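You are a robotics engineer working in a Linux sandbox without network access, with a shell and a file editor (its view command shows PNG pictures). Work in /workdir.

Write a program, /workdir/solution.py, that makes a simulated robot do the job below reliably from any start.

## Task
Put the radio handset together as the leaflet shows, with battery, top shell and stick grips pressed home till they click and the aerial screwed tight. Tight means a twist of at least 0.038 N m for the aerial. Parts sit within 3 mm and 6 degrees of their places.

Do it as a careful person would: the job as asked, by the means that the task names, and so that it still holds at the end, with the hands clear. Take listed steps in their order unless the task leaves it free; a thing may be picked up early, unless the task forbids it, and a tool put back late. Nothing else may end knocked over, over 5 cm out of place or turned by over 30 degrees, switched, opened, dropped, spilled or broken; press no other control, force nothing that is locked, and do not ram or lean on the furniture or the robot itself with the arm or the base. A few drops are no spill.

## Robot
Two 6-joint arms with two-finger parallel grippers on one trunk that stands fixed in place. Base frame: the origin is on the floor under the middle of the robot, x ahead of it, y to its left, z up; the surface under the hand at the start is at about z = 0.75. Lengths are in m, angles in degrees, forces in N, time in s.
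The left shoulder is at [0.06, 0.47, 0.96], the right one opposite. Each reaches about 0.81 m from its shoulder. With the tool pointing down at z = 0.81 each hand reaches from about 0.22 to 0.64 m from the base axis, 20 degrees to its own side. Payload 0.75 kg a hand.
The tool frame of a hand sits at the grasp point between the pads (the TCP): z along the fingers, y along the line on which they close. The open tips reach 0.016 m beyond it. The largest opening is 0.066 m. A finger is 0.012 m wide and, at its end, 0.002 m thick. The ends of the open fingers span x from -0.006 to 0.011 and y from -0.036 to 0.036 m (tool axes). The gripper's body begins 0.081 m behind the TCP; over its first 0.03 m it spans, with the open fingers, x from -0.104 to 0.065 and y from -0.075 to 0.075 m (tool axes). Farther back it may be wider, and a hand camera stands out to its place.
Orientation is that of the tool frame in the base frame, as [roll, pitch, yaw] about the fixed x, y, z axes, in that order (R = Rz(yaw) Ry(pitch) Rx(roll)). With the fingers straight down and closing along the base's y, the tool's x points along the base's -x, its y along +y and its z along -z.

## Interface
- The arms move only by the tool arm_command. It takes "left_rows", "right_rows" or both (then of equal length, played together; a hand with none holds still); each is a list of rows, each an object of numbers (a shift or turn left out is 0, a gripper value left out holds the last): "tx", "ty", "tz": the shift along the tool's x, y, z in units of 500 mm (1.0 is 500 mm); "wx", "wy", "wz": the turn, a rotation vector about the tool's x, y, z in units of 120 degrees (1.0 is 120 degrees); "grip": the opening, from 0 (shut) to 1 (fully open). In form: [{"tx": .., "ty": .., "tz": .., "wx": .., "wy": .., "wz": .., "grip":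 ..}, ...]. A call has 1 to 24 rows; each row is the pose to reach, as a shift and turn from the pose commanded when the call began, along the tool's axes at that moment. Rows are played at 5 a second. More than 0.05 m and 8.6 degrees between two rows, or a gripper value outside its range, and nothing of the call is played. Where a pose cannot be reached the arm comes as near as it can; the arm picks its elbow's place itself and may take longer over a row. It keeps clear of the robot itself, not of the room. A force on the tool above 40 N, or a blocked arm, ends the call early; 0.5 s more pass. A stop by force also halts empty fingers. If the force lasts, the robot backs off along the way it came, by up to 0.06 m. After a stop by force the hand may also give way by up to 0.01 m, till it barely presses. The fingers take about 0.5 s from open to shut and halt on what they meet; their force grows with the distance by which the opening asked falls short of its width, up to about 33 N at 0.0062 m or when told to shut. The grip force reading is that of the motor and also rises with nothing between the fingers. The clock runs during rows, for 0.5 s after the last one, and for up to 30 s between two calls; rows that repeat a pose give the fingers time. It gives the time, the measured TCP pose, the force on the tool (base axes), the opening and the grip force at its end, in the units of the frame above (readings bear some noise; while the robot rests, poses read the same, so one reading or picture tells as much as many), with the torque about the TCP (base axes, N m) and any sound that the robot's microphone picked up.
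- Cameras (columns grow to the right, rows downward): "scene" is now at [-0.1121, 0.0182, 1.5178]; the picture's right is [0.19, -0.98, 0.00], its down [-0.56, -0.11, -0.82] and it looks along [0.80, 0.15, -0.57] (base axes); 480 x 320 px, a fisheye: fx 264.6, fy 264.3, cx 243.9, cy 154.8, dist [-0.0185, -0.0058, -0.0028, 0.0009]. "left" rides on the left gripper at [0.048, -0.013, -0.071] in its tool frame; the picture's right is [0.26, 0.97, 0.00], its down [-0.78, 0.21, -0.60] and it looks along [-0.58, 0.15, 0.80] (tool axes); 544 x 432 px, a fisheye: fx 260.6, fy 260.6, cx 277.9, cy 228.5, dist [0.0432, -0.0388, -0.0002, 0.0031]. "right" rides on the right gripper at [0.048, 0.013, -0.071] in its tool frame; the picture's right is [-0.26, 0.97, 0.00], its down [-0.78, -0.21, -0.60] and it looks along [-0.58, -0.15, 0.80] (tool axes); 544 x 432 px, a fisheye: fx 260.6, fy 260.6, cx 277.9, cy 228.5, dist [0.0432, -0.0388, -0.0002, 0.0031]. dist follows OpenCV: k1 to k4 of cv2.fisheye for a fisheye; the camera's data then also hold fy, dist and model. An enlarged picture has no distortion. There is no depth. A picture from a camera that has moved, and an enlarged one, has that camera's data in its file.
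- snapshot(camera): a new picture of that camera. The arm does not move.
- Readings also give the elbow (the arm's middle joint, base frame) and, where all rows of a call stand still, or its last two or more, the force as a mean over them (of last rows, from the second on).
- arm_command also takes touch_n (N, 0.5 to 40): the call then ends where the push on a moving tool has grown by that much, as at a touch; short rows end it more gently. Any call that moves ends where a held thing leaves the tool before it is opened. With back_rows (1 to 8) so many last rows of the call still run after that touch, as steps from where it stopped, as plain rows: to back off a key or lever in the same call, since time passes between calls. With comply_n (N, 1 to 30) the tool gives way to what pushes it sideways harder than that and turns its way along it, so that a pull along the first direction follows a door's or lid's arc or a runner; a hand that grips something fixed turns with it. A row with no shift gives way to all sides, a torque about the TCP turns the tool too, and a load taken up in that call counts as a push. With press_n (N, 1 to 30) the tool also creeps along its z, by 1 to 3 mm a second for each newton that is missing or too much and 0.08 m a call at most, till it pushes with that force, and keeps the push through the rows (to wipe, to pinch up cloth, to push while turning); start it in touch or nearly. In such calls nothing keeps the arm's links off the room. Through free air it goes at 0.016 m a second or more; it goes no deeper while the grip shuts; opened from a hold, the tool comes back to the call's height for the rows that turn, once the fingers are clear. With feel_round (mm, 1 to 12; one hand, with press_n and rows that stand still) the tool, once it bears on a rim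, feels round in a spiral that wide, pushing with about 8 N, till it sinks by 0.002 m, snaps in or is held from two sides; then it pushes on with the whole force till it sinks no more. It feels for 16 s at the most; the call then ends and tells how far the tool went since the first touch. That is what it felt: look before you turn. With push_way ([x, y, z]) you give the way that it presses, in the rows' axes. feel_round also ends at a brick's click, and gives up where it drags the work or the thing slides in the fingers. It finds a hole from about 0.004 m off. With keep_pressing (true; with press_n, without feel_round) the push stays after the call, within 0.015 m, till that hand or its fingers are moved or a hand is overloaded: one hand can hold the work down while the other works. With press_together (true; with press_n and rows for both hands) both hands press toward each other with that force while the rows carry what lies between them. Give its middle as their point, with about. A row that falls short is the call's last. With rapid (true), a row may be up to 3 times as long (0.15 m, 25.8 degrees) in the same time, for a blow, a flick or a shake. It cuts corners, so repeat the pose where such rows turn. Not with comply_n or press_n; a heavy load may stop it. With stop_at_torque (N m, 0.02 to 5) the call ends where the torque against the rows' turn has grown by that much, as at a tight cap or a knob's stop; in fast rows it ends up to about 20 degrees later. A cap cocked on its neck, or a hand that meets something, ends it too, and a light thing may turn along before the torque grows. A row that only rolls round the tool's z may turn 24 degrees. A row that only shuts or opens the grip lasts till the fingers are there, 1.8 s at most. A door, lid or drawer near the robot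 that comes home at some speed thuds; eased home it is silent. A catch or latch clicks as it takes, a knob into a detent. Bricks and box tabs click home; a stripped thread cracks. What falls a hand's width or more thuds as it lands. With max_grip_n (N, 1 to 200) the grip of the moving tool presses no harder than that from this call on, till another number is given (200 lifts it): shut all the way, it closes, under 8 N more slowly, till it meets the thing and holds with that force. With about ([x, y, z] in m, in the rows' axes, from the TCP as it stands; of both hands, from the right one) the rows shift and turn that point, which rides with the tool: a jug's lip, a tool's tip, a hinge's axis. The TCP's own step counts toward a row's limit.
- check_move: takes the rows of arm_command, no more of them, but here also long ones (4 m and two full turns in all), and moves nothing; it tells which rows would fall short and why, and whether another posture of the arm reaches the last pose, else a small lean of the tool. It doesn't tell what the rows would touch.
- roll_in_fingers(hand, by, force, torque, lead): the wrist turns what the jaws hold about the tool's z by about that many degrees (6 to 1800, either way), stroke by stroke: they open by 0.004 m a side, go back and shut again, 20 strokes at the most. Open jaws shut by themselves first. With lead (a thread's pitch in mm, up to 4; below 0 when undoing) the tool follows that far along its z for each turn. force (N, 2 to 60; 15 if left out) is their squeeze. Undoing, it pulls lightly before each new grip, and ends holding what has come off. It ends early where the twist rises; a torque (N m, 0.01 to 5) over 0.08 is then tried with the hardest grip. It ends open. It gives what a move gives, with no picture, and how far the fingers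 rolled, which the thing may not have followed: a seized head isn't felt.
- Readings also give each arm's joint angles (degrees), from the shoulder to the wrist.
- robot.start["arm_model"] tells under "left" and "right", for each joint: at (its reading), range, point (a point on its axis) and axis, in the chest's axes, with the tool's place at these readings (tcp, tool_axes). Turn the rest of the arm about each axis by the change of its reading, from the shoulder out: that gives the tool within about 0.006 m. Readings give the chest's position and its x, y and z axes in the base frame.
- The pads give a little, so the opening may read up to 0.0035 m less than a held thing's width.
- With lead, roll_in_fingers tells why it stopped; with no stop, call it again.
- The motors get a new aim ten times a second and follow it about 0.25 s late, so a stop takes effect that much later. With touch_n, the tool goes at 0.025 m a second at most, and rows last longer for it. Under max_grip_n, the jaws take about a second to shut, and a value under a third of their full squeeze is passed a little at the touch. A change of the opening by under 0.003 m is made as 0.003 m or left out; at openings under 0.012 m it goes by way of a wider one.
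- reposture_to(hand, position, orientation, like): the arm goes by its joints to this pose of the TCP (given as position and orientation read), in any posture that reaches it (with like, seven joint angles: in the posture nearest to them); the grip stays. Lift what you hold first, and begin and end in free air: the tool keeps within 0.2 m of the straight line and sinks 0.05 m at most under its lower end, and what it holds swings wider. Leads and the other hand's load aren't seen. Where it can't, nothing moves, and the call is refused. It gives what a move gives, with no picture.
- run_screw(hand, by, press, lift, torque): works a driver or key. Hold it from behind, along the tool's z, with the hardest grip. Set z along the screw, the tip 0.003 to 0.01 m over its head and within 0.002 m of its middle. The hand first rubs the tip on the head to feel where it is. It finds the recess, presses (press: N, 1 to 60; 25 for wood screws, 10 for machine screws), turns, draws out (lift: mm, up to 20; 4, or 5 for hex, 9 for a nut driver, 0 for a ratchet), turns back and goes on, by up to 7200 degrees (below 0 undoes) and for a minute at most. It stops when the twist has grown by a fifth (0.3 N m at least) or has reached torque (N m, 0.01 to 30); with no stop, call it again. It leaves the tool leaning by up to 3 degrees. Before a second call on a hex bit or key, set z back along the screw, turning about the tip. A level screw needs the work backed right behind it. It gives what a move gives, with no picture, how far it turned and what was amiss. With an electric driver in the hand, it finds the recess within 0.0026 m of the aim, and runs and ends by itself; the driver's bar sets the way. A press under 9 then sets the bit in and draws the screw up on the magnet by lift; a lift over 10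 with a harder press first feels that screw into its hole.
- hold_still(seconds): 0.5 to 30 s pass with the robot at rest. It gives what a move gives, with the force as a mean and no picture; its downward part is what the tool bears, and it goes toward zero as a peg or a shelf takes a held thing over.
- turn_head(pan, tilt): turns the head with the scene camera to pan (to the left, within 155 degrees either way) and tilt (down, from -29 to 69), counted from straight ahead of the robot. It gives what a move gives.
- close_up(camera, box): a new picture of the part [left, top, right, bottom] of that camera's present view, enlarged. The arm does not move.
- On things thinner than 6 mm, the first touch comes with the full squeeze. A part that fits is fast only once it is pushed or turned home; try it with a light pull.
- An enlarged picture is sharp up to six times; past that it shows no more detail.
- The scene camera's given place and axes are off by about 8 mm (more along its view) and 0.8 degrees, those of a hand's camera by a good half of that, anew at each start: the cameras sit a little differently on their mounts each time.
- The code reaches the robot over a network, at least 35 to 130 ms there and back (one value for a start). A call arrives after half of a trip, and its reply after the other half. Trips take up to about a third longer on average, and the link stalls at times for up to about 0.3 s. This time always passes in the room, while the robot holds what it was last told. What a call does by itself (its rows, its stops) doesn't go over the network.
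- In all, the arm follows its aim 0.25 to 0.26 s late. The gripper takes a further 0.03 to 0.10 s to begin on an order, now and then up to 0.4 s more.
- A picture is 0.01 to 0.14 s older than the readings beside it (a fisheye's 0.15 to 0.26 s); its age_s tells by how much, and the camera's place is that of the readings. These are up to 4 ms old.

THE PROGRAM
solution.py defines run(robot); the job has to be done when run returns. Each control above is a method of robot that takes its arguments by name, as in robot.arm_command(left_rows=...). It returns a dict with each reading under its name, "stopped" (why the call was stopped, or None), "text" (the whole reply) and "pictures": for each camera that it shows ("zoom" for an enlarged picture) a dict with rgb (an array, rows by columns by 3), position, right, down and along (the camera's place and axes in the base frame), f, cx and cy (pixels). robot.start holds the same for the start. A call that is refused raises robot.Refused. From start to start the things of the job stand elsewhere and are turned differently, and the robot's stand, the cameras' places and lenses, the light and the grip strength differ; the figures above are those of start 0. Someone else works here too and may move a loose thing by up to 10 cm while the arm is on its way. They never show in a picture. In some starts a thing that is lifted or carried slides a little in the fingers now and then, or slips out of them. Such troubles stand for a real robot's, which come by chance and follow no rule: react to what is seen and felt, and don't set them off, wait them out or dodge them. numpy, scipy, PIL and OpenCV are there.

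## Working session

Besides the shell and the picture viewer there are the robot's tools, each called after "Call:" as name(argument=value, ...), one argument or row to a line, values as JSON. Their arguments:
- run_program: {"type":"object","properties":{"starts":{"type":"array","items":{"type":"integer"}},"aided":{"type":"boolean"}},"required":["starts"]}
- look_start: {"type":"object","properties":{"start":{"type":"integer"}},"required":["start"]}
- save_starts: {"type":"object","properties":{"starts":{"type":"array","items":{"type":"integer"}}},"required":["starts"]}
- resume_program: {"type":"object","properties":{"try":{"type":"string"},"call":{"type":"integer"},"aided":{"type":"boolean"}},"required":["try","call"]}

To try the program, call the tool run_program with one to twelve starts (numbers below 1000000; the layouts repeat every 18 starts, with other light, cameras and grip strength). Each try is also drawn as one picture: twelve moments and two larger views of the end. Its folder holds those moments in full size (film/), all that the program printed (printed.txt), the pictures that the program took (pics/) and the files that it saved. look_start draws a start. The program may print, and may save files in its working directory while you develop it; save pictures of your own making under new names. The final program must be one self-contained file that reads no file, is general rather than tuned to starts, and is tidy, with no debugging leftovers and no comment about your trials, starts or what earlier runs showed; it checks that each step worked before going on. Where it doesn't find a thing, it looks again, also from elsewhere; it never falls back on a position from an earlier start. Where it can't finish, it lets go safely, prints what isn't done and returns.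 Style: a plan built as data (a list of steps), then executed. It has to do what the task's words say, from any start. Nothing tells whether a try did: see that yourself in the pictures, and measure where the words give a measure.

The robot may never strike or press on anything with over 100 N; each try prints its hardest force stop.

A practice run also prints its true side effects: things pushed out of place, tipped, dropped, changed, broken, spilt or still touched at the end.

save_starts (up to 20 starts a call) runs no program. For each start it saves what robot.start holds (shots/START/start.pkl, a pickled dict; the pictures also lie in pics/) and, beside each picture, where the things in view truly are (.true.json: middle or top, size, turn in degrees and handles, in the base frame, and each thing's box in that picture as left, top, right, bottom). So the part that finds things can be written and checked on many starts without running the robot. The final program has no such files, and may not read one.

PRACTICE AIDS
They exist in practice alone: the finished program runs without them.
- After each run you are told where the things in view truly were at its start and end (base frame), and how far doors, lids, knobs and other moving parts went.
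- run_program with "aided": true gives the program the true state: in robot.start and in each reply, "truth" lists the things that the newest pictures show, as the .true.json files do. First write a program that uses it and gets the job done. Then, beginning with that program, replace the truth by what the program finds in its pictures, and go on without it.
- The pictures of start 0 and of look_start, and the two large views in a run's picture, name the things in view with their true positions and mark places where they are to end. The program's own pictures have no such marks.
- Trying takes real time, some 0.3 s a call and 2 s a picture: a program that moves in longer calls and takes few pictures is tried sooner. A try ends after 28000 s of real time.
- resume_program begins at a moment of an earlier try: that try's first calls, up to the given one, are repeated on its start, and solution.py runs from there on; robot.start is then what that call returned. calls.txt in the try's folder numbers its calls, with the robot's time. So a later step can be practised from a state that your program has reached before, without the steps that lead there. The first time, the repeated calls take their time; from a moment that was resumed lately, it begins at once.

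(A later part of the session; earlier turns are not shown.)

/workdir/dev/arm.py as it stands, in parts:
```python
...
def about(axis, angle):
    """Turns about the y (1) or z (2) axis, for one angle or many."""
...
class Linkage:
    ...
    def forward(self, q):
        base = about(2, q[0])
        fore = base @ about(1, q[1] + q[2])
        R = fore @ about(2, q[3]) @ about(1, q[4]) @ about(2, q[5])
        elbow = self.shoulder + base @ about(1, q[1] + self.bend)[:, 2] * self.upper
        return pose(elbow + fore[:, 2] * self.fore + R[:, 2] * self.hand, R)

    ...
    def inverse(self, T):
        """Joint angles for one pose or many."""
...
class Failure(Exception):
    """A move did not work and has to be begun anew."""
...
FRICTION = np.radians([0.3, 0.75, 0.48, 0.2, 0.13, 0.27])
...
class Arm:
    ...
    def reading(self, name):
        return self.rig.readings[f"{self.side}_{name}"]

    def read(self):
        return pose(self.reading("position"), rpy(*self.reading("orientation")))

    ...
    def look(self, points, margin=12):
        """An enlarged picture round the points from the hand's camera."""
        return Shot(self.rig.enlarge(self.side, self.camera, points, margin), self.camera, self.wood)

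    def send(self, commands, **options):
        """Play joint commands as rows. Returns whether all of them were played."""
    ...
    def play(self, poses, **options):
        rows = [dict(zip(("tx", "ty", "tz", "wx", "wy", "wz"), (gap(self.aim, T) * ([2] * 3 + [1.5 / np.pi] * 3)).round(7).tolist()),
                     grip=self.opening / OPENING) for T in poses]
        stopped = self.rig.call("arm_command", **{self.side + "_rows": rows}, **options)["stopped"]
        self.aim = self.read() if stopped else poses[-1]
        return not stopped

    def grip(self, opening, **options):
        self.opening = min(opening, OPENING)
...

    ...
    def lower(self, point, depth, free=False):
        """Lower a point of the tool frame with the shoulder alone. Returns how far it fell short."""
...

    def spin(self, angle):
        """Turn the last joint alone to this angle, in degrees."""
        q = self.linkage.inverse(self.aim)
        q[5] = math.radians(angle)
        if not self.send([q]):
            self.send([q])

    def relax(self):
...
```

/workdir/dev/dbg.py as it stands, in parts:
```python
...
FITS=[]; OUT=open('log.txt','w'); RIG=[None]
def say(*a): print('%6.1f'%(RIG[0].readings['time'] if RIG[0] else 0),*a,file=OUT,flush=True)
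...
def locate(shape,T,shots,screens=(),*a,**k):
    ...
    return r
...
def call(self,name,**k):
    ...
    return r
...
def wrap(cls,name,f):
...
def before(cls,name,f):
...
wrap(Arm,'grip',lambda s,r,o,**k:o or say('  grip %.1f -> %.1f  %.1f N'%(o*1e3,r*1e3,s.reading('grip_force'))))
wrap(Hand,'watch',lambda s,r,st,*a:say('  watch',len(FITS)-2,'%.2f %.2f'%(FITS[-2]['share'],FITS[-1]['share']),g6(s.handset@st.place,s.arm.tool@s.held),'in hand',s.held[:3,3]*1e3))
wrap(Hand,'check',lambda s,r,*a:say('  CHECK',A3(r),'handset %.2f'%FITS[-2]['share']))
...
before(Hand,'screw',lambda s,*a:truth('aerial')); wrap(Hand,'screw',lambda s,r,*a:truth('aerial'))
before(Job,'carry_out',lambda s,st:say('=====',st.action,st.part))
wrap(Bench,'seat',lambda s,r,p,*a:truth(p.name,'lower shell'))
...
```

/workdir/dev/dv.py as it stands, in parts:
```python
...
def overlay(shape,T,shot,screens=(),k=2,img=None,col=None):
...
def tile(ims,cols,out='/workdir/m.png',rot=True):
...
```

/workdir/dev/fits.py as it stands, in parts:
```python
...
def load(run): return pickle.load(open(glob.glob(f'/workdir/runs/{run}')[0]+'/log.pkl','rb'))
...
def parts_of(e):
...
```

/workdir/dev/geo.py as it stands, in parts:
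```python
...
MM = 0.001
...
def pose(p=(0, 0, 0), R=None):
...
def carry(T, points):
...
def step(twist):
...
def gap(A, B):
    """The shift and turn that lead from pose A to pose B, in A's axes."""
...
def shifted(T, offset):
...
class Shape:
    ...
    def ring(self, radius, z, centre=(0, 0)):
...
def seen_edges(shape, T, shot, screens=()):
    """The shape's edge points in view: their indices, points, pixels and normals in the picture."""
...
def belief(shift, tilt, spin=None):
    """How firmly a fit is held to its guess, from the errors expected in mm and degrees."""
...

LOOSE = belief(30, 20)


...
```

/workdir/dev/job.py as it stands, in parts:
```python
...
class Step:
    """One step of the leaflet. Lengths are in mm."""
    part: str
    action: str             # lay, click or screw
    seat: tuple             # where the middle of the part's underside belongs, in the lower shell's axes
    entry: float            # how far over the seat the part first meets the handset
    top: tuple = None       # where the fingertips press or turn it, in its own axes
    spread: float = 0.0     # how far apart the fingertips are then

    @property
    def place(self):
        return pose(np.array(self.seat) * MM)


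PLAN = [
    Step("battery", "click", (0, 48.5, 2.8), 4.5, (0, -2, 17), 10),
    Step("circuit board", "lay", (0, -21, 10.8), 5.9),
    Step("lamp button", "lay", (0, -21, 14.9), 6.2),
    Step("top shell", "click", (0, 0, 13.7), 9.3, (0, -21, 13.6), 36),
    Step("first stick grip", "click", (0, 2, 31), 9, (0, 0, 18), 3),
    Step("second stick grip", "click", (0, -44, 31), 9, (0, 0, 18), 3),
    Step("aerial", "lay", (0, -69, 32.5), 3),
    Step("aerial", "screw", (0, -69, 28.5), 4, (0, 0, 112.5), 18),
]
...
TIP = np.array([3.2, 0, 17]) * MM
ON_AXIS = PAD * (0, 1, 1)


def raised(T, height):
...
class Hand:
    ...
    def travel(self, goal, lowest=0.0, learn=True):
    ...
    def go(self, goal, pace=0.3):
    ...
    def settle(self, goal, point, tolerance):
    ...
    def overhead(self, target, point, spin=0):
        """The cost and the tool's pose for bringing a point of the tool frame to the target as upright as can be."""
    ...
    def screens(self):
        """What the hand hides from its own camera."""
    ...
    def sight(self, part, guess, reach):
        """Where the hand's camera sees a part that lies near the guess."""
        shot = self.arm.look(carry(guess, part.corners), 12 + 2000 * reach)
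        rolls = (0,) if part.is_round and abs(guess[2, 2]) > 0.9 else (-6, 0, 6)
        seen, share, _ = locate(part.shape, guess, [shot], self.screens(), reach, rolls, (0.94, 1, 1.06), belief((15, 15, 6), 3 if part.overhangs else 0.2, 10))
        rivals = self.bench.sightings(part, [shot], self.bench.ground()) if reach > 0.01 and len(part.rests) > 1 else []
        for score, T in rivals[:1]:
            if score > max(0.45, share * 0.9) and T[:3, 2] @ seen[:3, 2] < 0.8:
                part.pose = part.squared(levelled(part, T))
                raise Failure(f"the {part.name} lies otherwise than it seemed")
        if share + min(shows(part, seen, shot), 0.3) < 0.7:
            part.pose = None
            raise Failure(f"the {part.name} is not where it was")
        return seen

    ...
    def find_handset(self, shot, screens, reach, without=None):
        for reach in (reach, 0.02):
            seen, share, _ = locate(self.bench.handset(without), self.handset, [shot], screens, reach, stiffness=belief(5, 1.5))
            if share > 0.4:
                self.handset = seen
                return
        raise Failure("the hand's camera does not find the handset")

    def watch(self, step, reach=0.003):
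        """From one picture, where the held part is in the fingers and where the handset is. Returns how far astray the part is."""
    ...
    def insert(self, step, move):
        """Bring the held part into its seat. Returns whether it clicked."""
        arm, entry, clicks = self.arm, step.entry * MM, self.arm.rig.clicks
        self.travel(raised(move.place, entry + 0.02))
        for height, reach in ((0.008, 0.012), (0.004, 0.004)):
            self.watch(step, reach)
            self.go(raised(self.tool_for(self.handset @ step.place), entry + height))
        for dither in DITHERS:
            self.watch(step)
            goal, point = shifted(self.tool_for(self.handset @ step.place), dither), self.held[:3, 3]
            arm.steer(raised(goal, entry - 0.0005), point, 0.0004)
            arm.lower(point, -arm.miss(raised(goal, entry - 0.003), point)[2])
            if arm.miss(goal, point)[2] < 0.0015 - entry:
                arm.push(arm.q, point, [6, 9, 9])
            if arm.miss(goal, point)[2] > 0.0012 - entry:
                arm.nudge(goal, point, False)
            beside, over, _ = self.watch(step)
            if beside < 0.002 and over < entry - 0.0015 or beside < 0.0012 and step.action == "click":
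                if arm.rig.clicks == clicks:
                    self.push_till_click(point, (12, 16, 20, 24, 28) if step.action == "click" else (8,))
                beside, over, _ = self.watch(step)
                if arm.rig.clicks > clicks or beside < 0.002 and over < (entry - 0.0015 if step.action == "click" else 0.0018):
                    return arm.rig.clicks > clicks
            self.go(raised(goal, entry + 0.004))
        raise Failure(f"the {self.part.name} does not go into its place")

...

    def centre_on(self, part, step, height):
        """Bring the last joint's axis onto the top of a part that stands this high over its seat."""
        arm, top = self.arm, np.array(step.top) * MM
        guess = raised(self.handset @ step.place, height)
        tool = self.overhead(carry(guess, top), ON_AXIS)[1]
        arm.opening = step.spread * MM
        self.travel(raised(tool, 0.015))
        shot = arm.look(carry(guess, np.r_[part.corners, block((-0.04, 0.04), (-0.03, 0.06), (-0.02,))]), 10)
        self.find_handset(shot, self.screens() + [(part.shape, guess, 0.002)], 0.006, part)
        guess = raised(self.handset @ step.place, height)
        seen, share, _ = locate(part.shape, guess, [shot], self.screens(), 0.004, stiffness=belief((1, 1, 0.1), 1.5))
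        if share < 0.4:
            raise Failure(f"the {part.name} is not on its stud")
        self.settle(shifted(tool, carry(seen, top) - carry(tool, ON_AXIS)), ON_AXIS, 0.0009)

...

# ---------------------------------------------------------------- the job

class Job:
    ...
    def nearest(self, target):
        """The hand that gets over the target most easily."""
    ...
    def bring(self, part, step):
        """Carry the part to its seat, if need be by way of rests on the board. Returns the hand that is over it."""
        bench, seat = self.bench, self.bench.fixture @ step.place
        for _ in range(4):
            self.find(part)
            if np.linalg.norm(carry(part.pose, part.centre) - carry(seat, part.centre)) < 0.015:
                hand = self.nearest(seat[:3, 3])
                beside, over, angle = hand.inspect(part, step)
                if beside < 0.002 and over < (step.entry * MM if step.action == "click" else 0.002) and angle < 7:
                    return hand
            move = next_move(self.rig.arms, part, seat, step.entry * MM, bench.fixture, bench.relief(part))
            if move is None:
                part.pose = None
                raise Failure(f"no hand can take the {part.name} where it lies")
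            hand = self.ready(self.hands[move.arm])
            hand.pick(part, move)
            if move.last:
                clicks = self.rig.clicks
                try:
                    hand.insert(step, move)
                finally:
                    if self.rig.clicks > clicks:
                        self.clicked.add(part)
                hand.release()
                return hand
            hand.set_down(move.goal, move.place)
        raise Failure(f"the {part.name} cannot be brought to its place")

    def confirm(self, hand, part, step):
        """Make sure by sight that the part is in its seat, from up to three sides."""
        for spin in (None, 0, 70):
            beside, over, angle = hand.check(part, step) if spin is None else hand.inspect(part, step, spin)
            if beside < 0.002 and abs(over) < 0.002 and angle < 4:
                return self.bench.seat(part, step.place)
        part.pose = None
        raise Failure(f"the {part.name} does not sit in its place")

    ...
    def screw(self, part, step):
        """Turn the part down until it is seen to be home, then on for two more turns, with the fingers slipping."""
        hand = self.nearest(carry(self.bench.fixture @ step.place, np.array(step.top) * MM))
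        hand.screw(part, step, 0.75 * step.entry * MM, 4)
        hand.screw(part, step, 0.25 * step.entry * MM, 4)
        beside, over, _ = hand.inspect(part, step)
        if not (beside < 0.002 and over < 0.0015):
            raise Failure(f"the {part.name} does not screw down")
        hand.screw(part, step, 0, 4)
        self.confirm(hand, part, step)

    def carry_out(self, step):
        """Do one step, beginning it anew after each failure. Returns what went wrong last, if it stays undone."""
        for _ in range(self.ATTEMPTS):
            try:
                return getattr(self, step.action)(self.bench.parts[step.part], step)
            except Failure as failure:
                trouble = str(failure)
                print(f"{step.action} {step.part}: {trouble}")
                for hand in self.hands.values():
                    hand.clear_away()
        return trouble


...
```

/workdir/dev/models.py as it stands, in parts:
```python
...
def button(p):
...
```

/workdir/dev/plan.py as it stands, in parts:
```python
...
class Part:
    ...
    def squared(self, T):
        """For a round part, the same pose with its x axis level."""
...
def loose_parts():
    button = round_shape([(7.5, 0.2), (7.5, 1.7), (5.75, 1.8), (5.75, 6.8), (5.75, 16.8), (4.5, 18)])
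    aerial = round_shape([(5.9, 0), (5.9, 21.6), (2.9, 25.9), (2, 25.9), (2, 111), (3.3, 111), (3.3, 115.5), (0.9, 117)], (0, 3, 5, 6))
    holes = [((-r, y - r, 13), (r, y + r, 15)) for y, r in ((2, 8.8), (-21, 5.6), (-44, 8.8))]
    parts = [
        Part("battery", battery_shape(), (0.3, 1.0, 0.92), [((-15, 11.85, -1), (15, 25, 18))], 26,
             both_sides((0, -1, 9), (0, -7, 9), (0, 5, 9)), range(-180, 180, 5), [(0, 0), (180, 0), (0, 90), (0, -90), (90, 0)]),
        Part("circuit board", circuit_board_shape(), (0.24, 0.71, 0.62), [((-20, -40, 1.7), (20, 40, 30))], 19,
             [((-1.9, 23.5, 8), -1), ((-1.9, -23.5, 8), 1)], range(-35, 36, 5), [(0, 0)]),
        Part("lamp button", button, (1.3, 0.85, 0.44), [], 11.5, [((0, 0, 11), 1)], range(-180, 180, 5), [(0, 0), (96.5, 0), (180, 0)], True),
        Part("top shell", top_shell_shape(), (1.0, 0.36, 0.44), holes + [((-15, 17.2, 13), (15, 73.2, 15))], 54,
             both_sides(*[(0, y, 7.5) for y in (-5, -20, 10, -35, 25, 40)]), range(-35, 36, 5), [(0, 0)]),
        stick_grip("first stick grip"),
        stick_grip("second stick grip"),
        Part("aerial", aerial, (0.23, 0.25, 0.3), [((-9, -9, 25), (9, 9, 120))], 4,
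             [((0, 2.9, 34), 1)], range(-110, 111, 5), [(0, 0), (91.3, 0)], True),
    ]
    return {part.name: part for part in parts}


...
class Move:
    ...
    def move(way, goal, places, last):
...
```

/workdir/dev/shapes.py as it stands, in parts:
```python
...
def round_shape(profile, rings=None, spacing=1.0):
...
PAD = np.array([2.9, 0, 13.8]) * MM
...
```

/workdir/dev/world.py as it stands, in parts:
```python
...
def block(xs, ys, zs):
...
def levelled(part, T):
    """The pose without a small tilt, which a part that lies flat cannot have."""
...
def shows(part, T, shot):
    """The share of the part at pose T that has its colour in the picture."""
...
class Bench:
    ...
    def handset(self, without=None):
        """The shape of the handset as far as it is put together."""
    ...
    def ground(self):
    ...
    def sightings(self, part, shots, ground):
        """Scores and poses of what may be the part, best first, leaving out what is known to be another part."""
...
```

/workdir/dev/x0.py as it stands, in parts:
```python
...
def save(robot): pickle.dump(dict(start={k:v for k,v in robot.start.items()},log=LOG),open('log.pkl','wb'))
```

```bash
cd /workdir/dev; cat > t23.py <<'E'
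from fits import *
from world import *
for run in ('028_start0',):
    L=load(run)['fits']
    for i,e in enumerate(L[:130]):
        if e['who']=='find_handset':
            shape,sh,scr=parts_of(e)
            n=len(seen_edges(shape,e['fit'],sh,scr)[0])
            print(i,'%.0f'%e['time'],n,'%.2f'%e['share'],np.round(gap(e['guess'],e['fit'])*([1e3]*3+[57.3]*3),1))
E
python3 t23.py
```

```text
10 86 506 0.69 [ 0.7  0.2  0.1 -0.5 -0.1  0.1]
12 89 490 0.67 [ 0.   0.1 -0.1 -0.2  0.   0.1]
14 91 482 0.66 [ 0.1 -0.1  0.1  0.  -0.1 -0. ]
16 103 481 0.58 [-0.1  0.5  0.1 -0.  -0.4 -0.1]
18 105 481 0.57 [-0.6  0.4 -0.1  0.1  0.   0. ]
20 112 497 0.60 [ 0.6 -1.3 -0.   0.  -0.   0. ]
22 119 504 0.60 [-0.3  0.5  0.1 -0.   0.3 -0. ]
23 123 653 0.63 [ 0.2 -0.5  0.2 -0.1 -0.4 -0.1]
28 152 412 0.74 [ 0.9 -0.1 -0.7  0.4 -0.1  0.1]
30 156 605 0.67 [ 0.5 -0.2 -0.3  0.1  0.2 -0. ]
32 158 609 0.64 [-0.5  0.3  0.5  0.1  0.1  0. ]
34 170 624 0.67 [ 0.4  0.3 -0.  -0.1  0.3 -0.1]
36 173 670 0.66 [-0.2 -0.3 -0.3  0.  -0.2 -0. ]
37 178 810 0.63 [-0.2  0.   0.7  0.   0.1 -0.1]
42 206 1302 0.66 [ 0.  -0.1 -0.4 -0.  -0.1  0.1]
44 209 1168 0.63 [ 0.7 -0.6 -0.2 -0.2  0.  -0.2]
46 211 1115 0.62 [-0.6  0.9  0.1  0.1  0.   0.3]
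48 219 1044 0.56 [ 0.4  0.5  0.  -0.4 -0.2 -0.1]
50 223 1033 0.55 [-0.3  0.2 -0.1  0.   0.  -0. ]
51 227 1356 0.57 [-0.1 -0.5 -0.3 -0.3 -0.2 -0.1]
56 256 0 0.00 [0. 0. 0. 0. 0. 0.]
57 256 0 0.00 [0. 0. 0. 0. 0. 0.]
62 298 0 0.00 [0. 0. 0. 0. 0. 0.]
63 298 0 0.00 [0. 0. 0. 0. 0. 0.]
68 344 29 0.75 [-0.4 -1.2  0.4  0.1  0.   0.3]
70 347 38 0.79 [ 0.6  0.4  0.7  0.5 -0.  -0.1]
72 350 51 0.83 [ 0.  -0.1 -0.4  0.3  0.   0. ]
74 362 215 0.73 [-0.5  0.6 -0.3 -0.3 -0.  -0. ]
76 370 234 0.73 [ 0.1 -0.2 -0.2 -0.1 -0.3  0.1]
77 375 326 0.70 [-0.  -0.   0.4  0.1 -0.1 -0. ]
82 408 907 0.75 [-0.2  0.1 -0.2  0.1  1.1  0.1]
84 412 680 0.75 [0.1 0.3 0.1 0.2 0.  0.1]
86 416 649 0.76 [ 0.4 -0.6 -0.  -0.1  0.1  0. ]
88 425 607 0.75 [-0.5  1.2 -0.2 -0.  -0.1 -0.1]
90 432 628 0.74 [ 0.1 -0.8  0.2 -0.2 -0.1  0.1]
91 438 815 0.80 [-0.8 -0.1  0.2  0.1  0.  -0. ]
101 521 951 0.76 [ 0.1  0.6  0.9  0.1 -0.4  0.1]
103 526 786 0.78 [-0.7 -2.4 -1.7 -0.5 -0.1 -0. ]
105 530 723 0.77 [ 0.5  1.7  0.7  0.4 -0.3 -0.1]
107 543 691 0.78 [ 0.8  0.5  0.4  0.1 -0.1  0.1]
109 552 675 0.77 [-0.7 -1.1  0.   0.1 -0.  -0.1]
110 558 898 0.80 [ 0.1  1.  -0.2  0.   0.3  0. ]
116 599 1126 0.67 [ 0.5 -1.  -0.2 -0.4 -0.2 -0.2]
118 603 846 0.65 [-0.6  0.  -0.1  0.1  0.3  0.3]
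120 608 794 0.67 [-0.3 -0.4 -0.2 -0.1  0.1  0.1]
122 621 748 0.68 [ 0.5  0.4  1.1  0.   0.  -0. ]
124 626 715 0.64 [-0.1  0.  -0.3  0.2 -1.1 -0. ]
125 634 1232 0.71 [ 0.1  0.6 -0.5 -0.1  0.8 -0.1]
127 646 872 0.69 [-0.2  0.2 -0.3  0.4 -0.1 -0.2]
129 722 408 0.68 [ 1.4  0.1  1.4 -1.  -0.5 -0. ]
```

```bash
cd /workdir/dev; python3 fits.py 028_start1 39 40 39r 40r; python3 - <<'E'
from PIL import Image
im=Image.open('/workdir/m.png'); print(im.size); im.resize((im.width*2//3,im.height*2//3)).save('/workdir/m.png')
E
sed -n 20,71p x4.py
```

```text
(1632, 1088)
            goal,point=h.tool_for(h.fixture@seat),h.held[:3,3]
            a.steer(raised(goal,entry-0.0005),point,0.0004)
            a.lower(point,-a.miss(raised(goal,entry-0.003),point)[2])
            h.fixture=h.watch(h.fixture@seat,0.003); tr(rig,'lowered')
            a.push(a.q,point,[4,6,6]); h.fixture=h.watch(h.fixture@seat,0.003); tr(rig,'pushed')
            off=gap(h.fixture@seat,a.tool@h.held)
            if np.linalg.norm(off[:2])<0.001: break
            h.go(raised(goal,entry+0.004),0.3)
        def to(deg,stepdeg=8,**o):
            base=a.aim; q6=np.degrees(a.linkage.inverse(base)[5]); d=deg-q6; n=min(int(abs(d)/stepdeg)+1,24)
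            ok=a.play([base@pose(R=about(2,math.radians(d)*(k+1)/n)) for k in range(n)],**o)
            if not ok: a.aim=base@pose(R=about(2,a.q[5]-math.radians(q6)))
            return 'ok' if ok else 'S%.0f'%(np.degrees(a.q[5]))
        def yaw():
            r=rig.call('snapshot',camera='scene'); T=r['truth']; T=T['things'] if isinstance(T,dict) else T
            return [(o['yaw'],o['foot_top_z'][0]) for o in T if o['name']=='aerial']
        a.send([a.q+a.bias]*2); a.grip(0.02); h.part=None
        A=h.fixture@pose((0,-0.069,0.0325)); BEAD=np.array([0,0,0.1125]); AX=np.array([0,0,0.0138])
        def align():
            global A2
            R=a.tool[:3,:3]; T=pose(carry(A,BEAD)+[0,0,0.0138],R); h.go(raised(T,0.012),0.3)
            shot=a.look(carry(A,part.corners),20); seen=locate(part.shape,A,[shot],h.screens(),0.004,stiffness=belief((3,3,0.1),1,1))[0]; T=pose(carry(seen,BEAD)+[0,0,0.0138],R); h.go(T,0.3)
            for _ in range(3):
                if np.linalg.norm(a.miss(T,PAD))>0.0008: a.nudge(T,PAD)
            return seen
        to(0,20); A=align(); to(-90,20)
        for k in range(10):
            w=a.grip(0); to(90); say('stroke',k,w,yaw()); a.grip(0.018)
            if k in(4,): to(0,20); A=raised(A,-0.003); A=align()
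            to(-90,20)
        def tw(): 
            out=[]
            for _ in range(4): rig.call('hold_still',seconds=0.5); out.append(a.reading('ft_torque')[2])
            return np.mean(out)
        G=[];O=[]
        for k in range(10):
            s=-90+k*15; to(s,20); a.grip(0); to(s+25,4); G.append(tw()); a.grip(0.018); to(s,20); to(s+25,4); O.append(tw())
        say('stroke twist',(np.array(G)*100).round(1),(np.array(O)*100).round(1),np.mean(G)-np.mean(O),np.std(np.subtract(G,O)),yaw())
        to(0,20); h.go(raised(a.tool,0.02),0.3)
        foot=A[:3,3]; away=unit((foot-a.linkage.shoulder)*(1,1,0)); hd=math.degrees(math.atan2(away[1],away[0]))
        def tool(spin,lean=32): return pose(foot+[0,0,0.014],rpy(yaw=hd+spin)@rpy(0,-lean)@rpy(yaw=180)@DOWN)@pose(-PAD)
        a.opening=0.028; a.follow(a.line(raised(tool(35),0.12),0.5)); say('tool',a.tool.round(2),np.degrees(a.q))
        h.go(raised(tool(35),0.03),0.3); foot=locate(bench.handset,h.fixture,[a.look(carry(h.fixture,block((-0.04,0.04),(-0.1,0),(0,0.04))))],h.screens(),0.006,stiffness=belief(5,1.5))[0]@[0,-0.069,0.0285,1]; foot=foot[:3]
        for F in (20,200):
            h.go(tool(35),0.3); a.nudge(tool(35),PAD); w=a.grip(0,max_grip_n=F)
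            for s in (20,5,-10,-25): a.follow(a.line(tool(s),0.3),False); say('stroke base',F,s,w,yaw())
            a.grip(0.028)
            for s in (-10,5,20): h.go(tool(s),0.4)
    except Failure as e: say('FAIL',e); print('FAIL',e)
    except Exception:
        import traceback; say(traceback.format_exc()[-900:]); print('CRASH')
    finally: dump()
```

View /workdir/m.png

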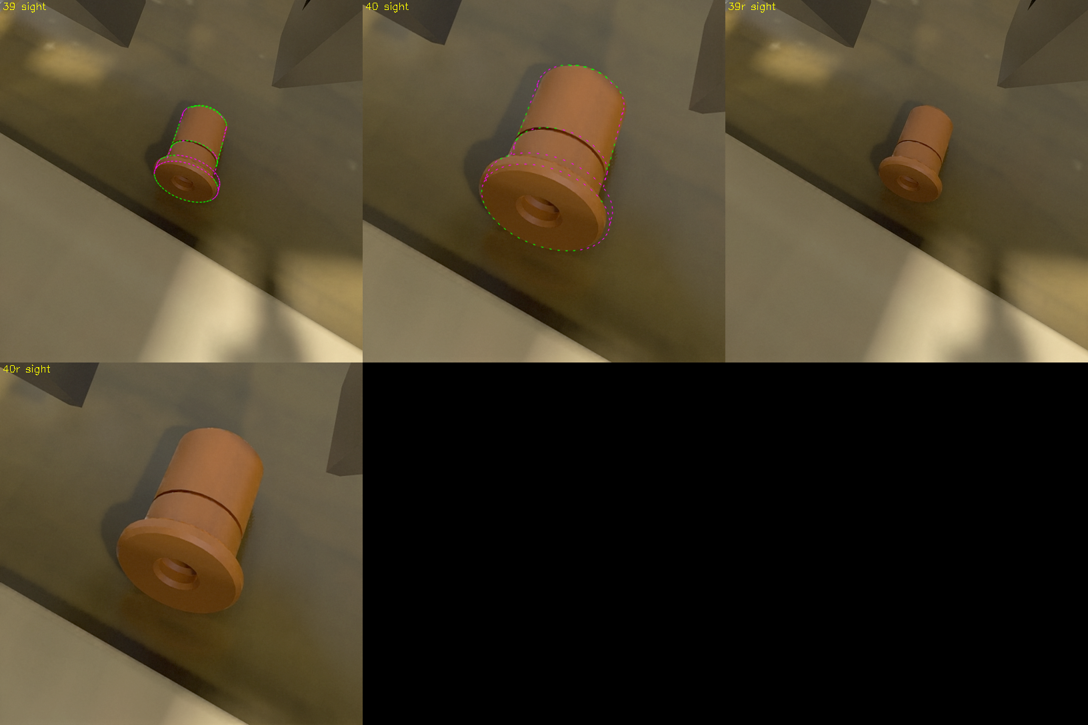

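```bash
cd /workdir; ls runs | tr '\n' ' '; grep -h -E "stroke" runs/027*/log.txt runs/026*/log.txt | cut -c1-170 | head -70; grep -h "grip 0.0" runs/02*/log.txt | awk '{print $(NF-1)}' | sort -n | sed -n '1p;$p'; for d in runs/02[0-5]*; do echo -n "$d "; grep -h "grip 0.0" $d/log.txt 2>/dev/null | awk '{printf "%s ", $(NF-1)}' | cut -c1-40; echo; done
```

```text
002_start1 003_start0 004_start0 005_start0 006_start0 008_start0 009_start1 010_start1 011_start101 011_start102 011_start103 011_start104 011_start105 011_start106 012_start0 012_start1 012_start2 012_start3 013_start1 014_start1 015_start109 015_start110 015_start111 015_start112 015_start115 015_start117 015_start122 015_start123 016_start0 016_start2 017_start0 018_start0 019_start0 019_start2 020_start0 020_start2 021_start0 022_start1 023_start1 024_start1 025_start1 026_start1 027_start1 028_start0 028_start1  111.6 stroke 0 0.0051 [(101.0, 0.795)]
 121.6 stroke 1 0.0051 [(-77.0, 0.795)]
 131.7 stroke 2 0.0054 [(104.0, 0.794)]
 141.7 stroke 3 0.0054 [(-74.0, 0.794)]
 151.9 stroke 4 0.0054 [(106.0, 0.794)]
 166.5 stroke 5 0.0054 [(-72.0, 0.794)]
 176.6 stroke 6 0.0054 [(108.0, 0.793)]
 186.6 stroke 7 0.0054 [(-70.0, 0.792)]
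 196.2 stroke 8 0.0054 [(-81.0, 0.793)]
 205.9 stroke 9 0.0051 [(-81.0, 0.792)]
 373.8 stroke twist [11.5 13.2 14.  11.  12.5 16.8 10.8 15.  14.5  7.8] [ 9.5 10.5 14.2  9.  12.5 13.8 10.2 13.5  9.3  8.8] 0.015750000000000014 0.01757306177078997 [(-81
 401.5 stroke base 20 20 0.0109 [(-81.0, 0.792)]
 409.7 stroke base 20 5 0.0109 [(-81.0, 0.793)]
 443.6 stroke base 20 -10 0.0109 [(-105.0, 0.802)]
 450.2 stroke base 20 -25 0.0109 [(-121.0, 0.801)]
 499.6 stroke base 200 20 0.0 [(-110.0, 0.802)]
 507.9 stroke base 200 5 0.0 [(-110.0, 0.802)]
 542.1 stroke base 200 -10 0.0 [(-108.0, 0.802)]
 548.8 stroke base 200 -25 0.0 [(-108.0, 0.802)]
 120.5 stroke 0 0.0054 [(111.0, 0.795)]
 130.6 stroke 1 0.0054 [(-68.0, 0.795)]
 140.7 stroke 2 0.0051 [(113.0, 0.795)]
 150.7 stroke 3 0.0051 [(-67.0, 0.794)]
 160.6 stroke 4 0.0051 [(113.0, 0.794)]
 175.1 stroke 5 0.0 [(113.0, 0.793)]
 185.3 stroke 6 0.0 [(113.0, 0.793)]
 195.4 stroke 7 0.0 [(113.0, 0.793)]
 205.6 stroke 8 0.0 [(113.0, 0.793)]
 215.8 stroke 9 0.0 [(113.0, 0.793)]
 389.6 stroke twist [ 9.8 12.2  9.  12.   9.8 13.   0.3 12.8 10.8 11. ] [ 8.2 11.   9.5  9.3 11.   9.5  8.8 11.2 10.5  9.2] 0.002250000000000002 0.032024404756372915 [(-6
10.7
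33.8
runs/020_start0 32.8 32.9 33.0 33.2 32.7 33.3 

runs/020_start2 33.1 33.5 

runs/021_start0 
runs/022_start1 
runs/023_start1 32.3 

runs/024_start1 32.9 32.5 33.1 33.1 32.6 32.6 32.8 33.4 

runs/025_start1 33.2 10.7 10.9 11.0 11.1 10.9 10.9 15.4 
```

```bash
cd /workdir/dev; cp -r /workdir/dev /workdir/dev_028; python3 - <<'E'
import re
def sub(f,a,b):
    s=open(f).read(); assert s.count(a)==1,(f,a,s.count(a)); open(f,'w').write(s.replace(a,b))
# arm
sub('arm.py','''        stopped = self.rig.call("arm_command", **{self.side + "_rows": rows}, **options)["stopped"]
        self.aim = self.read() if stopped else poses[-1]
        return not stopped
''','''        reply = self.rig.call("arm_command", **{self.side + "_rows": rows}, **options)
        if reply["stopped"] or "out of reach" in reply["text"]:
            self.aim = self.linkage.forward(self.q + self.bias)
            self.doubt[:6, :6] += np.diag(FRICTION ** 2)
            return False
        self.aim = poses[-1]
        return True
''')
sub('arm.py','''    def spin(self, angle):
        """Turn the last joint alone to this angle, in degrees."""
        q = self.linkage.inverse(self.aim)
        q[5] = math.radians(angle)
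        if not self.send([q]):
            self.send([q])
''','''    def spin(self, angle, stride=23):
        """Turn the last joint alone to this angle, by at most stride degrees in a row."""
        q = self.linkage.inverse(self.aim)
        while abs(math.degrees(q[5]) - angle) > 1:
            way = np.clip(math.radians(angle) - q[5], -3, 3)
            rows = int(abs(math.degrees(way)) / stride) + 1
            if not self.play([self.aim @ pose(R=about(2, way * (k + 1) / rows)) for k in range(rows)]):
                self.aim = self.linkage.forward(np.r_[q[:5], self.q[5]])
                return
            q[5] += way
''')
sub('geo.py','''LOOSE = belief(30, 20)
''','''def about_vertical(stiffness, T):
    """A belief that is meant for the room's axes, in the axes of pose T."""
    axes = np.kron(np.eye(2), T[:3, :3])
    return axes.T @ stiffness @ axes


LOOSE = belief(30, 20)
''')
sub('plan.py','''    button = round_shape([(7.5, 0.2), (7.5, 1.7), (5.75, 1.8), (5.75, 6.8), (5.75, 16.8), (4.5, 18)])
''','''    button = round_shape([(7.5, 0.2), (7.5, 1.7), (5.75, 1.8), (5.75, 6.8), (5.75, 16.8), (4.5, 18)])
    button.ring(2.7, 0.2)
''')
sub('job.py','''    spread: float = 0.0     # how far apart the fingertips are then

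    @property
    def place(self):
        return pose(np.array(self.seat) * MM)
''','''    spread: float = 0.0     # how far apart the fingertips are then
    aside: float = 0.0      # how far aside a part is first held that would hide the handset

    @property
    def place(self):
        return pose(np.array(self.seat) * MM)

    @property
    def slack(self):
        """How far over its seat a part that is home may seem to be."""
        return min(0.55 * self.entry, 2.5) * MM
''')
sub('job.py','''(0, 48.5, 2.8), 4.5,''','''(0, 48.5, 3.2), 4.1,''')
sub('job.py','''(0, -21, 13.6), 36),''','''(0, -21, 13.6), 36, 45),''')
sub('job.py','''(0, 2, 31), 9,''','''(0, 2, 32), 8,''')
sub('job.py','''(0, -44, 31), 9,''','''(0, -44, 32), 8,''')
sub('job.py','''(0, -69, 32.5), 3),''','''(0, -69, 31.5), 4),''')
sub('job.py','''28.5), 4, (0, 0, 112.5), 18),''','''28.5), 2.8, (0, 0, 112), 18),''')
sub('job.py','''        rolls = (0,) if part.is_round and abs(guess[2, 2]) > 0.9 else (-6, 0, 6)
        seen, share, _ = locate(part.shape, guess, [shot], self.screens(), reach, rolls, (0.94, 1, 1.06), belief((15, 15, 6), 3 if part.overhangs else 0.2, 10))
        rivals = self.bench.sightings(part, [shot], self.bench.ground()) if reach > 0.01 and len(part.rests) > 1 else []
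        for score, T in rivals[:1]:
            if score > max(0.45, share * 0.9) and T[:3, 2] @ seen[:3, 2] < 0.8:
                part.pose = part.squared(levelled(part, T))
                raise Failure(f"the {part.name} lies otherwise than it seemed")
        if share + min(shows(part, seen, shot), 0.3) < 0.7:
''','''        stands = abs(guess[2, 2]) > 0.999
        rolls = (0,) if part.is_round and stands else (-6, 0, 6) if stands or part.overhangs or reach < 0.01 else range(-24, 25, 8)
        stiffness = about_vertical(belief((15, 15, 6), 0.2 if stands and not part.overhangs else 3, 15), guess)
        seen, share, _ = locate(part.shape, guess, [shot], self.screens(), reach, rolls, (0.94, 1, 1.06), stiffness)
        rivals = self.bench.sightings(part, [shot], self.bench.ground()) if reach > 0.01 and len(part.rests) > 1 else []
        for score, T in rivals[:1]:
            if score > max(0.45, share * 0.9) and T[:3, 2] @ seen[:3, 2] < 0.9:
                part.pose = part.squared(levelled(part, T))
                raise Failure(f"the {part.name} lies otherwise than it seemed")
        seen = part.squared(seen) if part.is_round and not stands else seen
        if share + min(shows(part, seen, shot), 0.3) < 0.7:
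''')
sub('job.py','''        for reach in (reach, 0.02):
            seen, share, _ = locate(self.bench.handset(without), self.handset, [shot], screens, reach, stiffness=belief(5, 1.5))
            if share > 0.4:
                self.handset = seen
                return
        raise Failure("the hand's camera does not find the handset")
''','''        """Update where the handset is, unless it is all but hidden."""
        shape = self.bench.handset(without)
        in_view = len(seen_edges(shape, self.handset, shot, screens)[0])
        for reach in (reach, 0.02) if in_view > 100 else (0.003,) if in_view > 25 else ():
            stiffness = belief(5, 1.5) if in_view > 100 else belief(1.5, 0.5)
            seen, share, _ = locate(shape, self.handset, [shot], screens, reach, stiffness=stiffness)
            if share > 0.4:
                self.handset = seen
                return
        if in_view > 100:
            raise Failure("the hand's camera does not find the handset")
''')
sub('job.py','''        self.travel(raised(move.place, entry + 0.02))
        for height, reach in''','''        if step.aside:
            self.travel(raised(move.place, entry + 0.03) @ pose((0, -math.copysign(step.aside * MM, arm.mount[1, 3]), 0)))
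            self.watch(step, 0.012)
        self.travel(raised(move.place, entry + 0.02))
        for height, reach in''')
sub('job.py','''(12, 16, 20, 24, 28) if step.action''','''range(16, 37, 4) if step.action''')
sub('job.py','''else 0.0018):''','''else step.slack):''')
s=open('job.py').read()
a=s.index('    def centre_on('); b=s.index('# ---------------------------------------------------------------- the job')
s=s[:a]+'''    def centre_on(self, part, step):
        """Bring the last joint's axis onto the top of a part that stands on its thread."""
        arm, top, height = self.arm, np.array(step.top) * MM, step.entry * MM / 2
        guess = raised(self.handset @ step.place, height)
        tool = self.overhead(carry(guess, top), ON_AXIS)[1]
        arm.opening = step.spread * MM
        self.travel(raised(tool, 0.015))
        shot = arm.look(carry(guess, np.r_[part.corners, block((-0.04, 0.04), (-0.03, 0.06), (-0.02,))]), 10)
        self.find_handset(shot, self.screens() + [(part.shape, guess, 0.002)], 0.006, part)
        guess = raised(self.handset @ step.place, height)
        seen, share, _ = locate(part.shape, guess, [shot], self.screens(), 0.004, stiffness=belief((1, 1, 0.1), 1.5))
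        if share < 0.4:
            raise Failure(f"the {part.name} is not on its stud")
        self.settle(shifted(tool, carry(seen, top) - carry(tool, ON_AXIS)), ON_AXIS, 0.0009)

    def screw(self, part, step, angle):
        """Turn the part by the bead at its top, stroke by stroke. Once it is tight, the fingers slip round it."""
        arm, misses = self.arm, 0
        self.centre_on(part, step)
        while angle > 0:
            arm.spin(-STROKE / 2)
            width = arm.grip(0)
            if width > 0.004:
                start = arm.q[5]
                arm.spin(STROKE / 2, 12)
                angle -= max(math.degrees(arm.q[5] - start), STROKE / 4)
            arm.grip(step.spread * MM)
            if width <= 0.004:
                misses += 1
                if misses > 3:
                    raise Failure(f"the fingers do not get hold of the {part.name}")
                arm.lower(ON_AXIS, 0.003 if width < 0.0012 else -0.003, True)
        arm.spin(0)
        self.go(raised(arm.tool, 0.02))


'''+s[b:]
a=s.index('        """Turn the part down until it is seen'); b=s.index('    def carry_out')
s=s[:a]+'''        """Turn the part down until it is seen to be home, and on until the fingers have slipped round it."""
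        hand = self.nearest(carry(self.bench.fixture @ step.place, np.array(step.top) * MM))
        hand.screw(part, step, THREAD + OVERRUN)
        self.confirm(hand, part, step)

'''+s[b:]
s=s.replace('''ON_AXIS = PAD * (0, 1, 1)
''','''ON_AXIS = PAD * (0, 1, 1)
THREAD, OVERRUN, STROKE = 1440, 700, 240
''')
s=s.replace('''            if beside < 0.002 and abs(over) < 0.002 and angle < 4:''','''            if beside < 0.002 and -0.003 < over < step.slack and angle < 4:''')
s=s.replace('''over < (step.entry * MM if step.action == "click" else 0.002) and''','''over < (step.entry * MM if step.action == "click" else step.slack) and''')
open('job.py','w').write(s)
sub('dbg.py','''say('  watch',len(FITS)-2,'%.2f %.2f'%(FITS[-2]['share'],FITS[-1]['share'])''','''say('  watch',len(FITS)-2,'%.2f %.2f'%(FITS[-2]['share'],FITS[-1]['share']),FITS[-1]['who'][:4]''')
sub('dbg.py','''before(Job,'carry_out',lambda s,st:say('=====',st.action,st.part))''','''before(Job,'carry_out',lambda s,st:say('=====',st.action,st.part,'cpu %.0f'%time.process_time()))
wrap(Arm,'spin',lambda s,r,an,*a:a and say('    spun to %.0f'%np.degrees(s.q[5]),np.array(s.reading('wrist_force'))))''')
E
./b dbg.py
cat > t24.py <<'E'
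from fits import *
from world import *
L=load('028_start1')['fits']; part=loose_parts()['lamp button']; ims=[]
for i in (39,40,41,42):
    e=L[i]; shape,sh,scr=parts_of(e); g=e['guess']
    r=locate(part.shape,g,[sh],scr,0.02 if i%2 else 0.005,range(-24,25,8),(0.94,1,1.06),about_vertical(belief((15,15,6),3,15),g))
    print(r[1],gap(g,r[0])*([1e3]*3+[57.3]*3)); ims.append(overlay(part.shape,r[0],sh,scr,k=1))
tile(ims[:2],2)
E
python3 t24.py
```

```text
0.6674032396774744 [-0.8507 -0.3638  0.2253 -3.3594 -3.5489  0.3859]
0.5883933803480709 [ 0.0546 -0.2006  1.2706 -2.9064 -3.4861  0.3815]
0.6692389227173433 [-0.4271  0.036   0.638  -3.357  -3.4665  0.3696]
0.5850117394840083 [-0.133  -0.9297  0.4956 -2.8064 -3.2809  0.3592]
```

View /workdir/m.png

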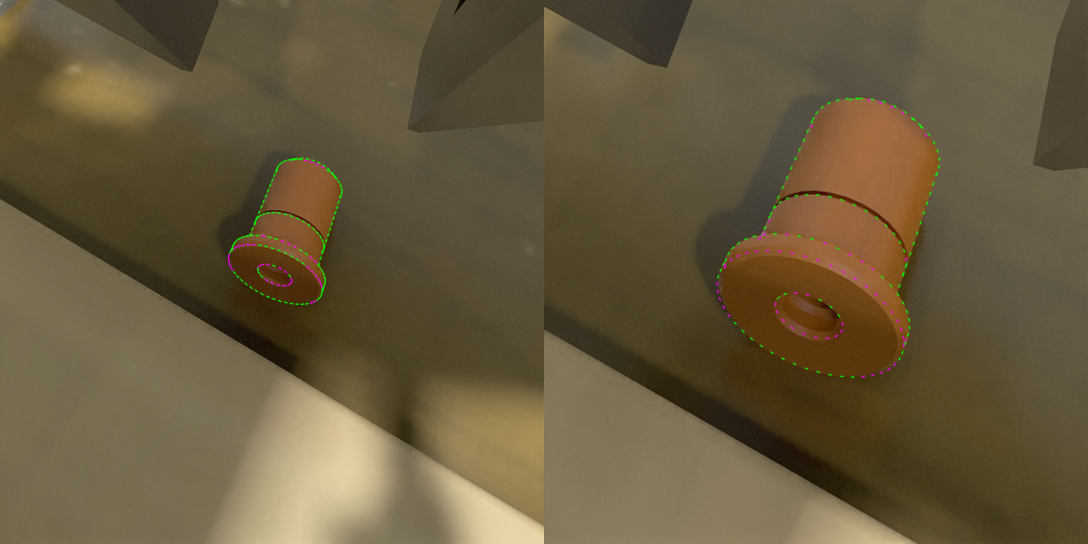

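Call:
run_program(
  starts=[18,19,21,29],
)

```text
start 18: the program ran to its end; ended at 1250 s after 592 calls; force stops 0; side effects: none; picture: runs/029_start18/film.png
truly, at the start (base frame, m): circuit board middle [0.4, 0.27, 0.786], turned -90.0 degrees; lamp button middle [0.435, 0.037, 0.773], turned -41.0 degrees; block battery middle [0.47, 0.216, 0.773], turned 151.0 degrees; top shell middle [0.279, 0.073, 0.771], turned -97.0 degrees; stick grip middle [0.365, -0.207, 0.759], turned -38.0 degrees; stick grip middle [0.25, -0.073, 0.773], turned 30.0 degrees; aerial middle [0.325, -0.122, 0.822], turned -90.0 degrees; lower shell middle [0.365, 0.1, 0.781], turned -90.0 degrees; handset job board middle [0.355, 0.1, 0.761], turned -90.0 degrees; artificial plant middle [0.583, 0.034, 0.781], turned -129.0 degrees; plush flower middle [0.592, -0.099, 0.768]
truly, at the end (base frame, m): circuit board middle [0.365, 0.079, 0.789], turned -90.0 degrees; lamp button middle [0.365, 0.079, 0.788], turned -39.0 degrees; block battery middle [0.365, 0.149, 0.776], turned -90.0 degrees; top shell middle [0.365, 0.1, 0.785], turned -90.0 degrees; stick grip middle [0.365, 0.056, 0.805], turned -156.0 degrees; stick grip middle [0.365, 0.102, 0.805], turned 66.0 degrees; aerial middle [0.342, -0.03, 0.783], turned 131.0 degrees
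truly, parts that move: drive stick turns from 0 (shut) to 25 (open) degrees: -0 at the start, -0 to -0 on the way, -0 at the end; light button slides from 0 (shut) to 3 (open) mm: -0 at the start, -0 to -0 on the way, -0 at the end; front wheels turns from 0 (shut) to 360 (open) degrees: 0 at the start, 0 to 0 on the way, 0 at the end; rear wheels turns from 0 (shut) to 360 (open) degrees: 0 at the start, 0 to 0 on the way, 0 at the end
lay aerial: the aerial does not sit in its place
lay aerial: the aerial is not to be found
lay aerial: the aerial is not to be found
lay aerial: the aerial is not to be found
lay aerial: the aerial is not to be found
lay aerial: the aerial is not to be found
lay aerial: the aerial is not to be found
lay aerial: the aerial is not to be found
Not done: lay aerial, screw aerial

start 19: the program ran to its end; ended at 1170 s after 585 calls; force stops 0; side effects: none; picture: runs/029_start19/film.png
truly, at the start (base frame, m): circuit board middle [0.4, 0.17, 0.786], turned -90.0 degrees; block battery middle [0.305, 0.21, 0.773], turned 31.0 degrees; top shell middle [0.407, -0.226, 0.771], turned -76.0 degrees; stick grip middle [0.245, 0.173, 0.773], turned -68.0 degrees; stick grip middle [0.269, -0.134, 0.773], turned -164.0 degrees; aerial middle [0.325, -0.222, 0.822], turned -90.0 degrees; lower shell middle [0.365, 0.0, 0.781], turned -90.0 degrees; handset job board middle [0.355, 0.0, 0.761], turned -90.0 degrees; artificial plant middle [0.583, -0.066, 0.781], turned -129.0 degrees; plush flower middle [0.592, -0.199, 0.768]; radio handset leaflet middle [0.612, 0.369, 0.883], turned -91.0 degrees; striped plush pig middle [0.684, -0.201, 0.776]
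truly, at the end (base frame, m): circuit board middle [0.365, -0.021, 0.789], turned -90.0 degrees; lamp button middle [0.365, -0.022, 0.788], turned 147.0 degrees; block battery middle [0.365, 0.049, 0.776], turned -90.0 degrees; top shell middle [0.365, 0.0, 0.785], turned -90.0 degrees; stick grip middle [0.365, -0.044, 0.805], turned 35.0 degrees; stick grip middle [0.365, 0.002, 0.805], turned -179.0 degrees; aerial middle [0.365, -0.069, 0.851], turned -107.0 degrees
truly, parts that move: drive stick turns from 0 (shut) to 25 (open) degrees: -0 at the start, -0 to -0 on the way, -0 at the end; front wheels turns from 0 (shut) to 360 (open) degrees: 0 at the start, 0 to 0 on the way, 0 at the end
click battery: the arm was stopped on its way
lay lamp button: the lamp button cannot be brought to its place
screw aerial: the fingers do not get hold of the aerial
The handset is put together.

start 21: the program ran to its end; ended at 742 s after 393 calls; force stops 0; side effects: none; picture: runs/029_start21/film.png
truly, at the start (base frame, m): circuit board middle [0.4, 0.27, 0.786], turned -90.0 degrees; lamp button middle [0.268, 0.026, 0.773], turned -175.0 degrees; block battery middle [0.461, 0.161, 0.773], turned -13.0 degrees; top shell middle [0.413, -0.193, 0.767], turned 122.0 degrees; stick grip middle [0.459, -0.087, 0.773], turned 36.0 degrees; stick grip middle [0.419, -0.046, 0.773], turned -112.0 degrees; aerial middle [0.325, -0.122, 0.822], turned -90.0 degrees; lower shell middle [0.365, 0.1, 0.781], turned -90.0 degrees; handset job board middle [0.355, 0.1, 0.761], turned -90.0 degrees; plush flower middle [0.592, -0.099, 0.768]; artificial plant middle [0.583, 0.034, 0.781], turned -129.0 degrees; striped plush pig middle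 [0.684, -0.101, 0.776]; radio handset leaflet middle [0.595, 0.501, 0.883], turned -90.0 degrees
truly, at the end (base frame, m): circuit board middle [0.365, 0.078, 0.789], turned -90.0 degrees; lamp button middle [0.365, 0.079, 0.788], turned -177.0 degrees; block battery middle [0.365, 0.149, 0.776], turned -90.0 degrees; top shell middle [0.365, 0.1, 0.785], turned -90.0 degrees; stick grip middle [0.365, 0.101, 0.805], turned 111.0 degrees; stick grip middle [0.365, 0.055, 0.805], turned -128.0 degrees; aerial middle [0.365, 0.031, 0.851], turned -127.0 degrees; radio handset leaflet middle [0.595, 0.501, 0.883], turned -90.0 degrees
truly, parts that move: drive stick turns from 0 (shut) to 25 (open) degrees: -0 at the start, -0 to -0 on the way, -0 at the end; rear wheels turns from 0 (shut) to 360 (open) degrees: 0 at the start, 0 to 0 on the way, 0 at the end; front wheels turns from 0 (shut) to 360 (open) degrees: 0 at the start, 0 to 0 on the way, 0 at the end; light button slides from 0 (shut) to 3 (open) mm: -0 at the start, -0 to -0 on the way, -0 at the end
The handset is put together.

start 29: the program ran to its end; ended at 1493 s after 747 calls; force stops 0; side effects: none; picture: runs/029_start29/film.png
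truly, at the start (base frame, m): circuit board middle [0.5, 0.27, 0.786], turned -90.0 degrees; lamp button middle [0.55, -0.094, 0.773], turned -139.0 degrees; block battery middle [0.576, 0.306, 0.773], turned -166.0 degrees; top shell middle [0.423, -0.218, 0.757], turned 8.0 degrees; stick grip middle [0.339, 0.279, 0.773], turned -91.0 degrees; stick grip middle [0.533, 0.037, 0.773], turned -71.0 degrees; aerial middle [0.425, -0.122, 0.822], turned -90.0 degrees; lower shell middle [0.465, 0.1, 0.781], turned -90.0 degrees; handset job board middle [0.455, 0.1, 0.761], turned -90.0 degrees; radio handset leaflet middle [0.726, 0.5, 0.883], turned -90.0 degrees; artificial plant middle [0.683, 0.034, 0.781], turned -129.0 degrees; plush flower middle [0.692, -0.099, 0.768]
truly, at the end (base frame, m): circuit board middle [0.465, 0.079, 0.789], turned -90.0 degrees; lamp button middle [0.464, 0.079, 0.788], turned -124.0 degrees; block battery middle [0.465, 0.149, 0.776], turned -91.0 degrees; top shell middle [0.465, 0.1, 0.785], turned -90.0 degrees; stick grip middle [0.465, 0.056, 0.805], turned -12.0 degrees; stick grip middle [0.465, 0.102, 0.805], turned -102.0 degrees; aerial middle [0.465, 0.031, 0.851], turned -128.0 degrees
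truly, parts that move: drive stick turns from 0 (shut) to 25 (open) degrees: -0 at the start, -0 to -0 on the way, -0 at the end; front wheels turns from 0 (shut) to 360 (open) degrees: 0 at the start, 0 to 0 on the way, 0 at the end; rear wheels turns from 0 (shut) to 360 (open) degrees: 0 at the start, 0 to 0 on the way, 0 at the end; light button slides from 0 (shut) to 3 (open) mm: -0 at the start, -0 to -0 on the way, -0 at the end
lay lamp button: the lamp button is held too awkwardly
screw aerial: the fingers do not get hold of the aerial
screw aerial: the fingers do not get hold of the aerial
screw aerial: the fingers do not get hold of the aerial
screw aerial: the fingers do not get hold of the aerial
screw aerial: the fingers do not get hold of the aerial
screw aerial: the fingers do not get hold of the aerial
The handset is put together.
```

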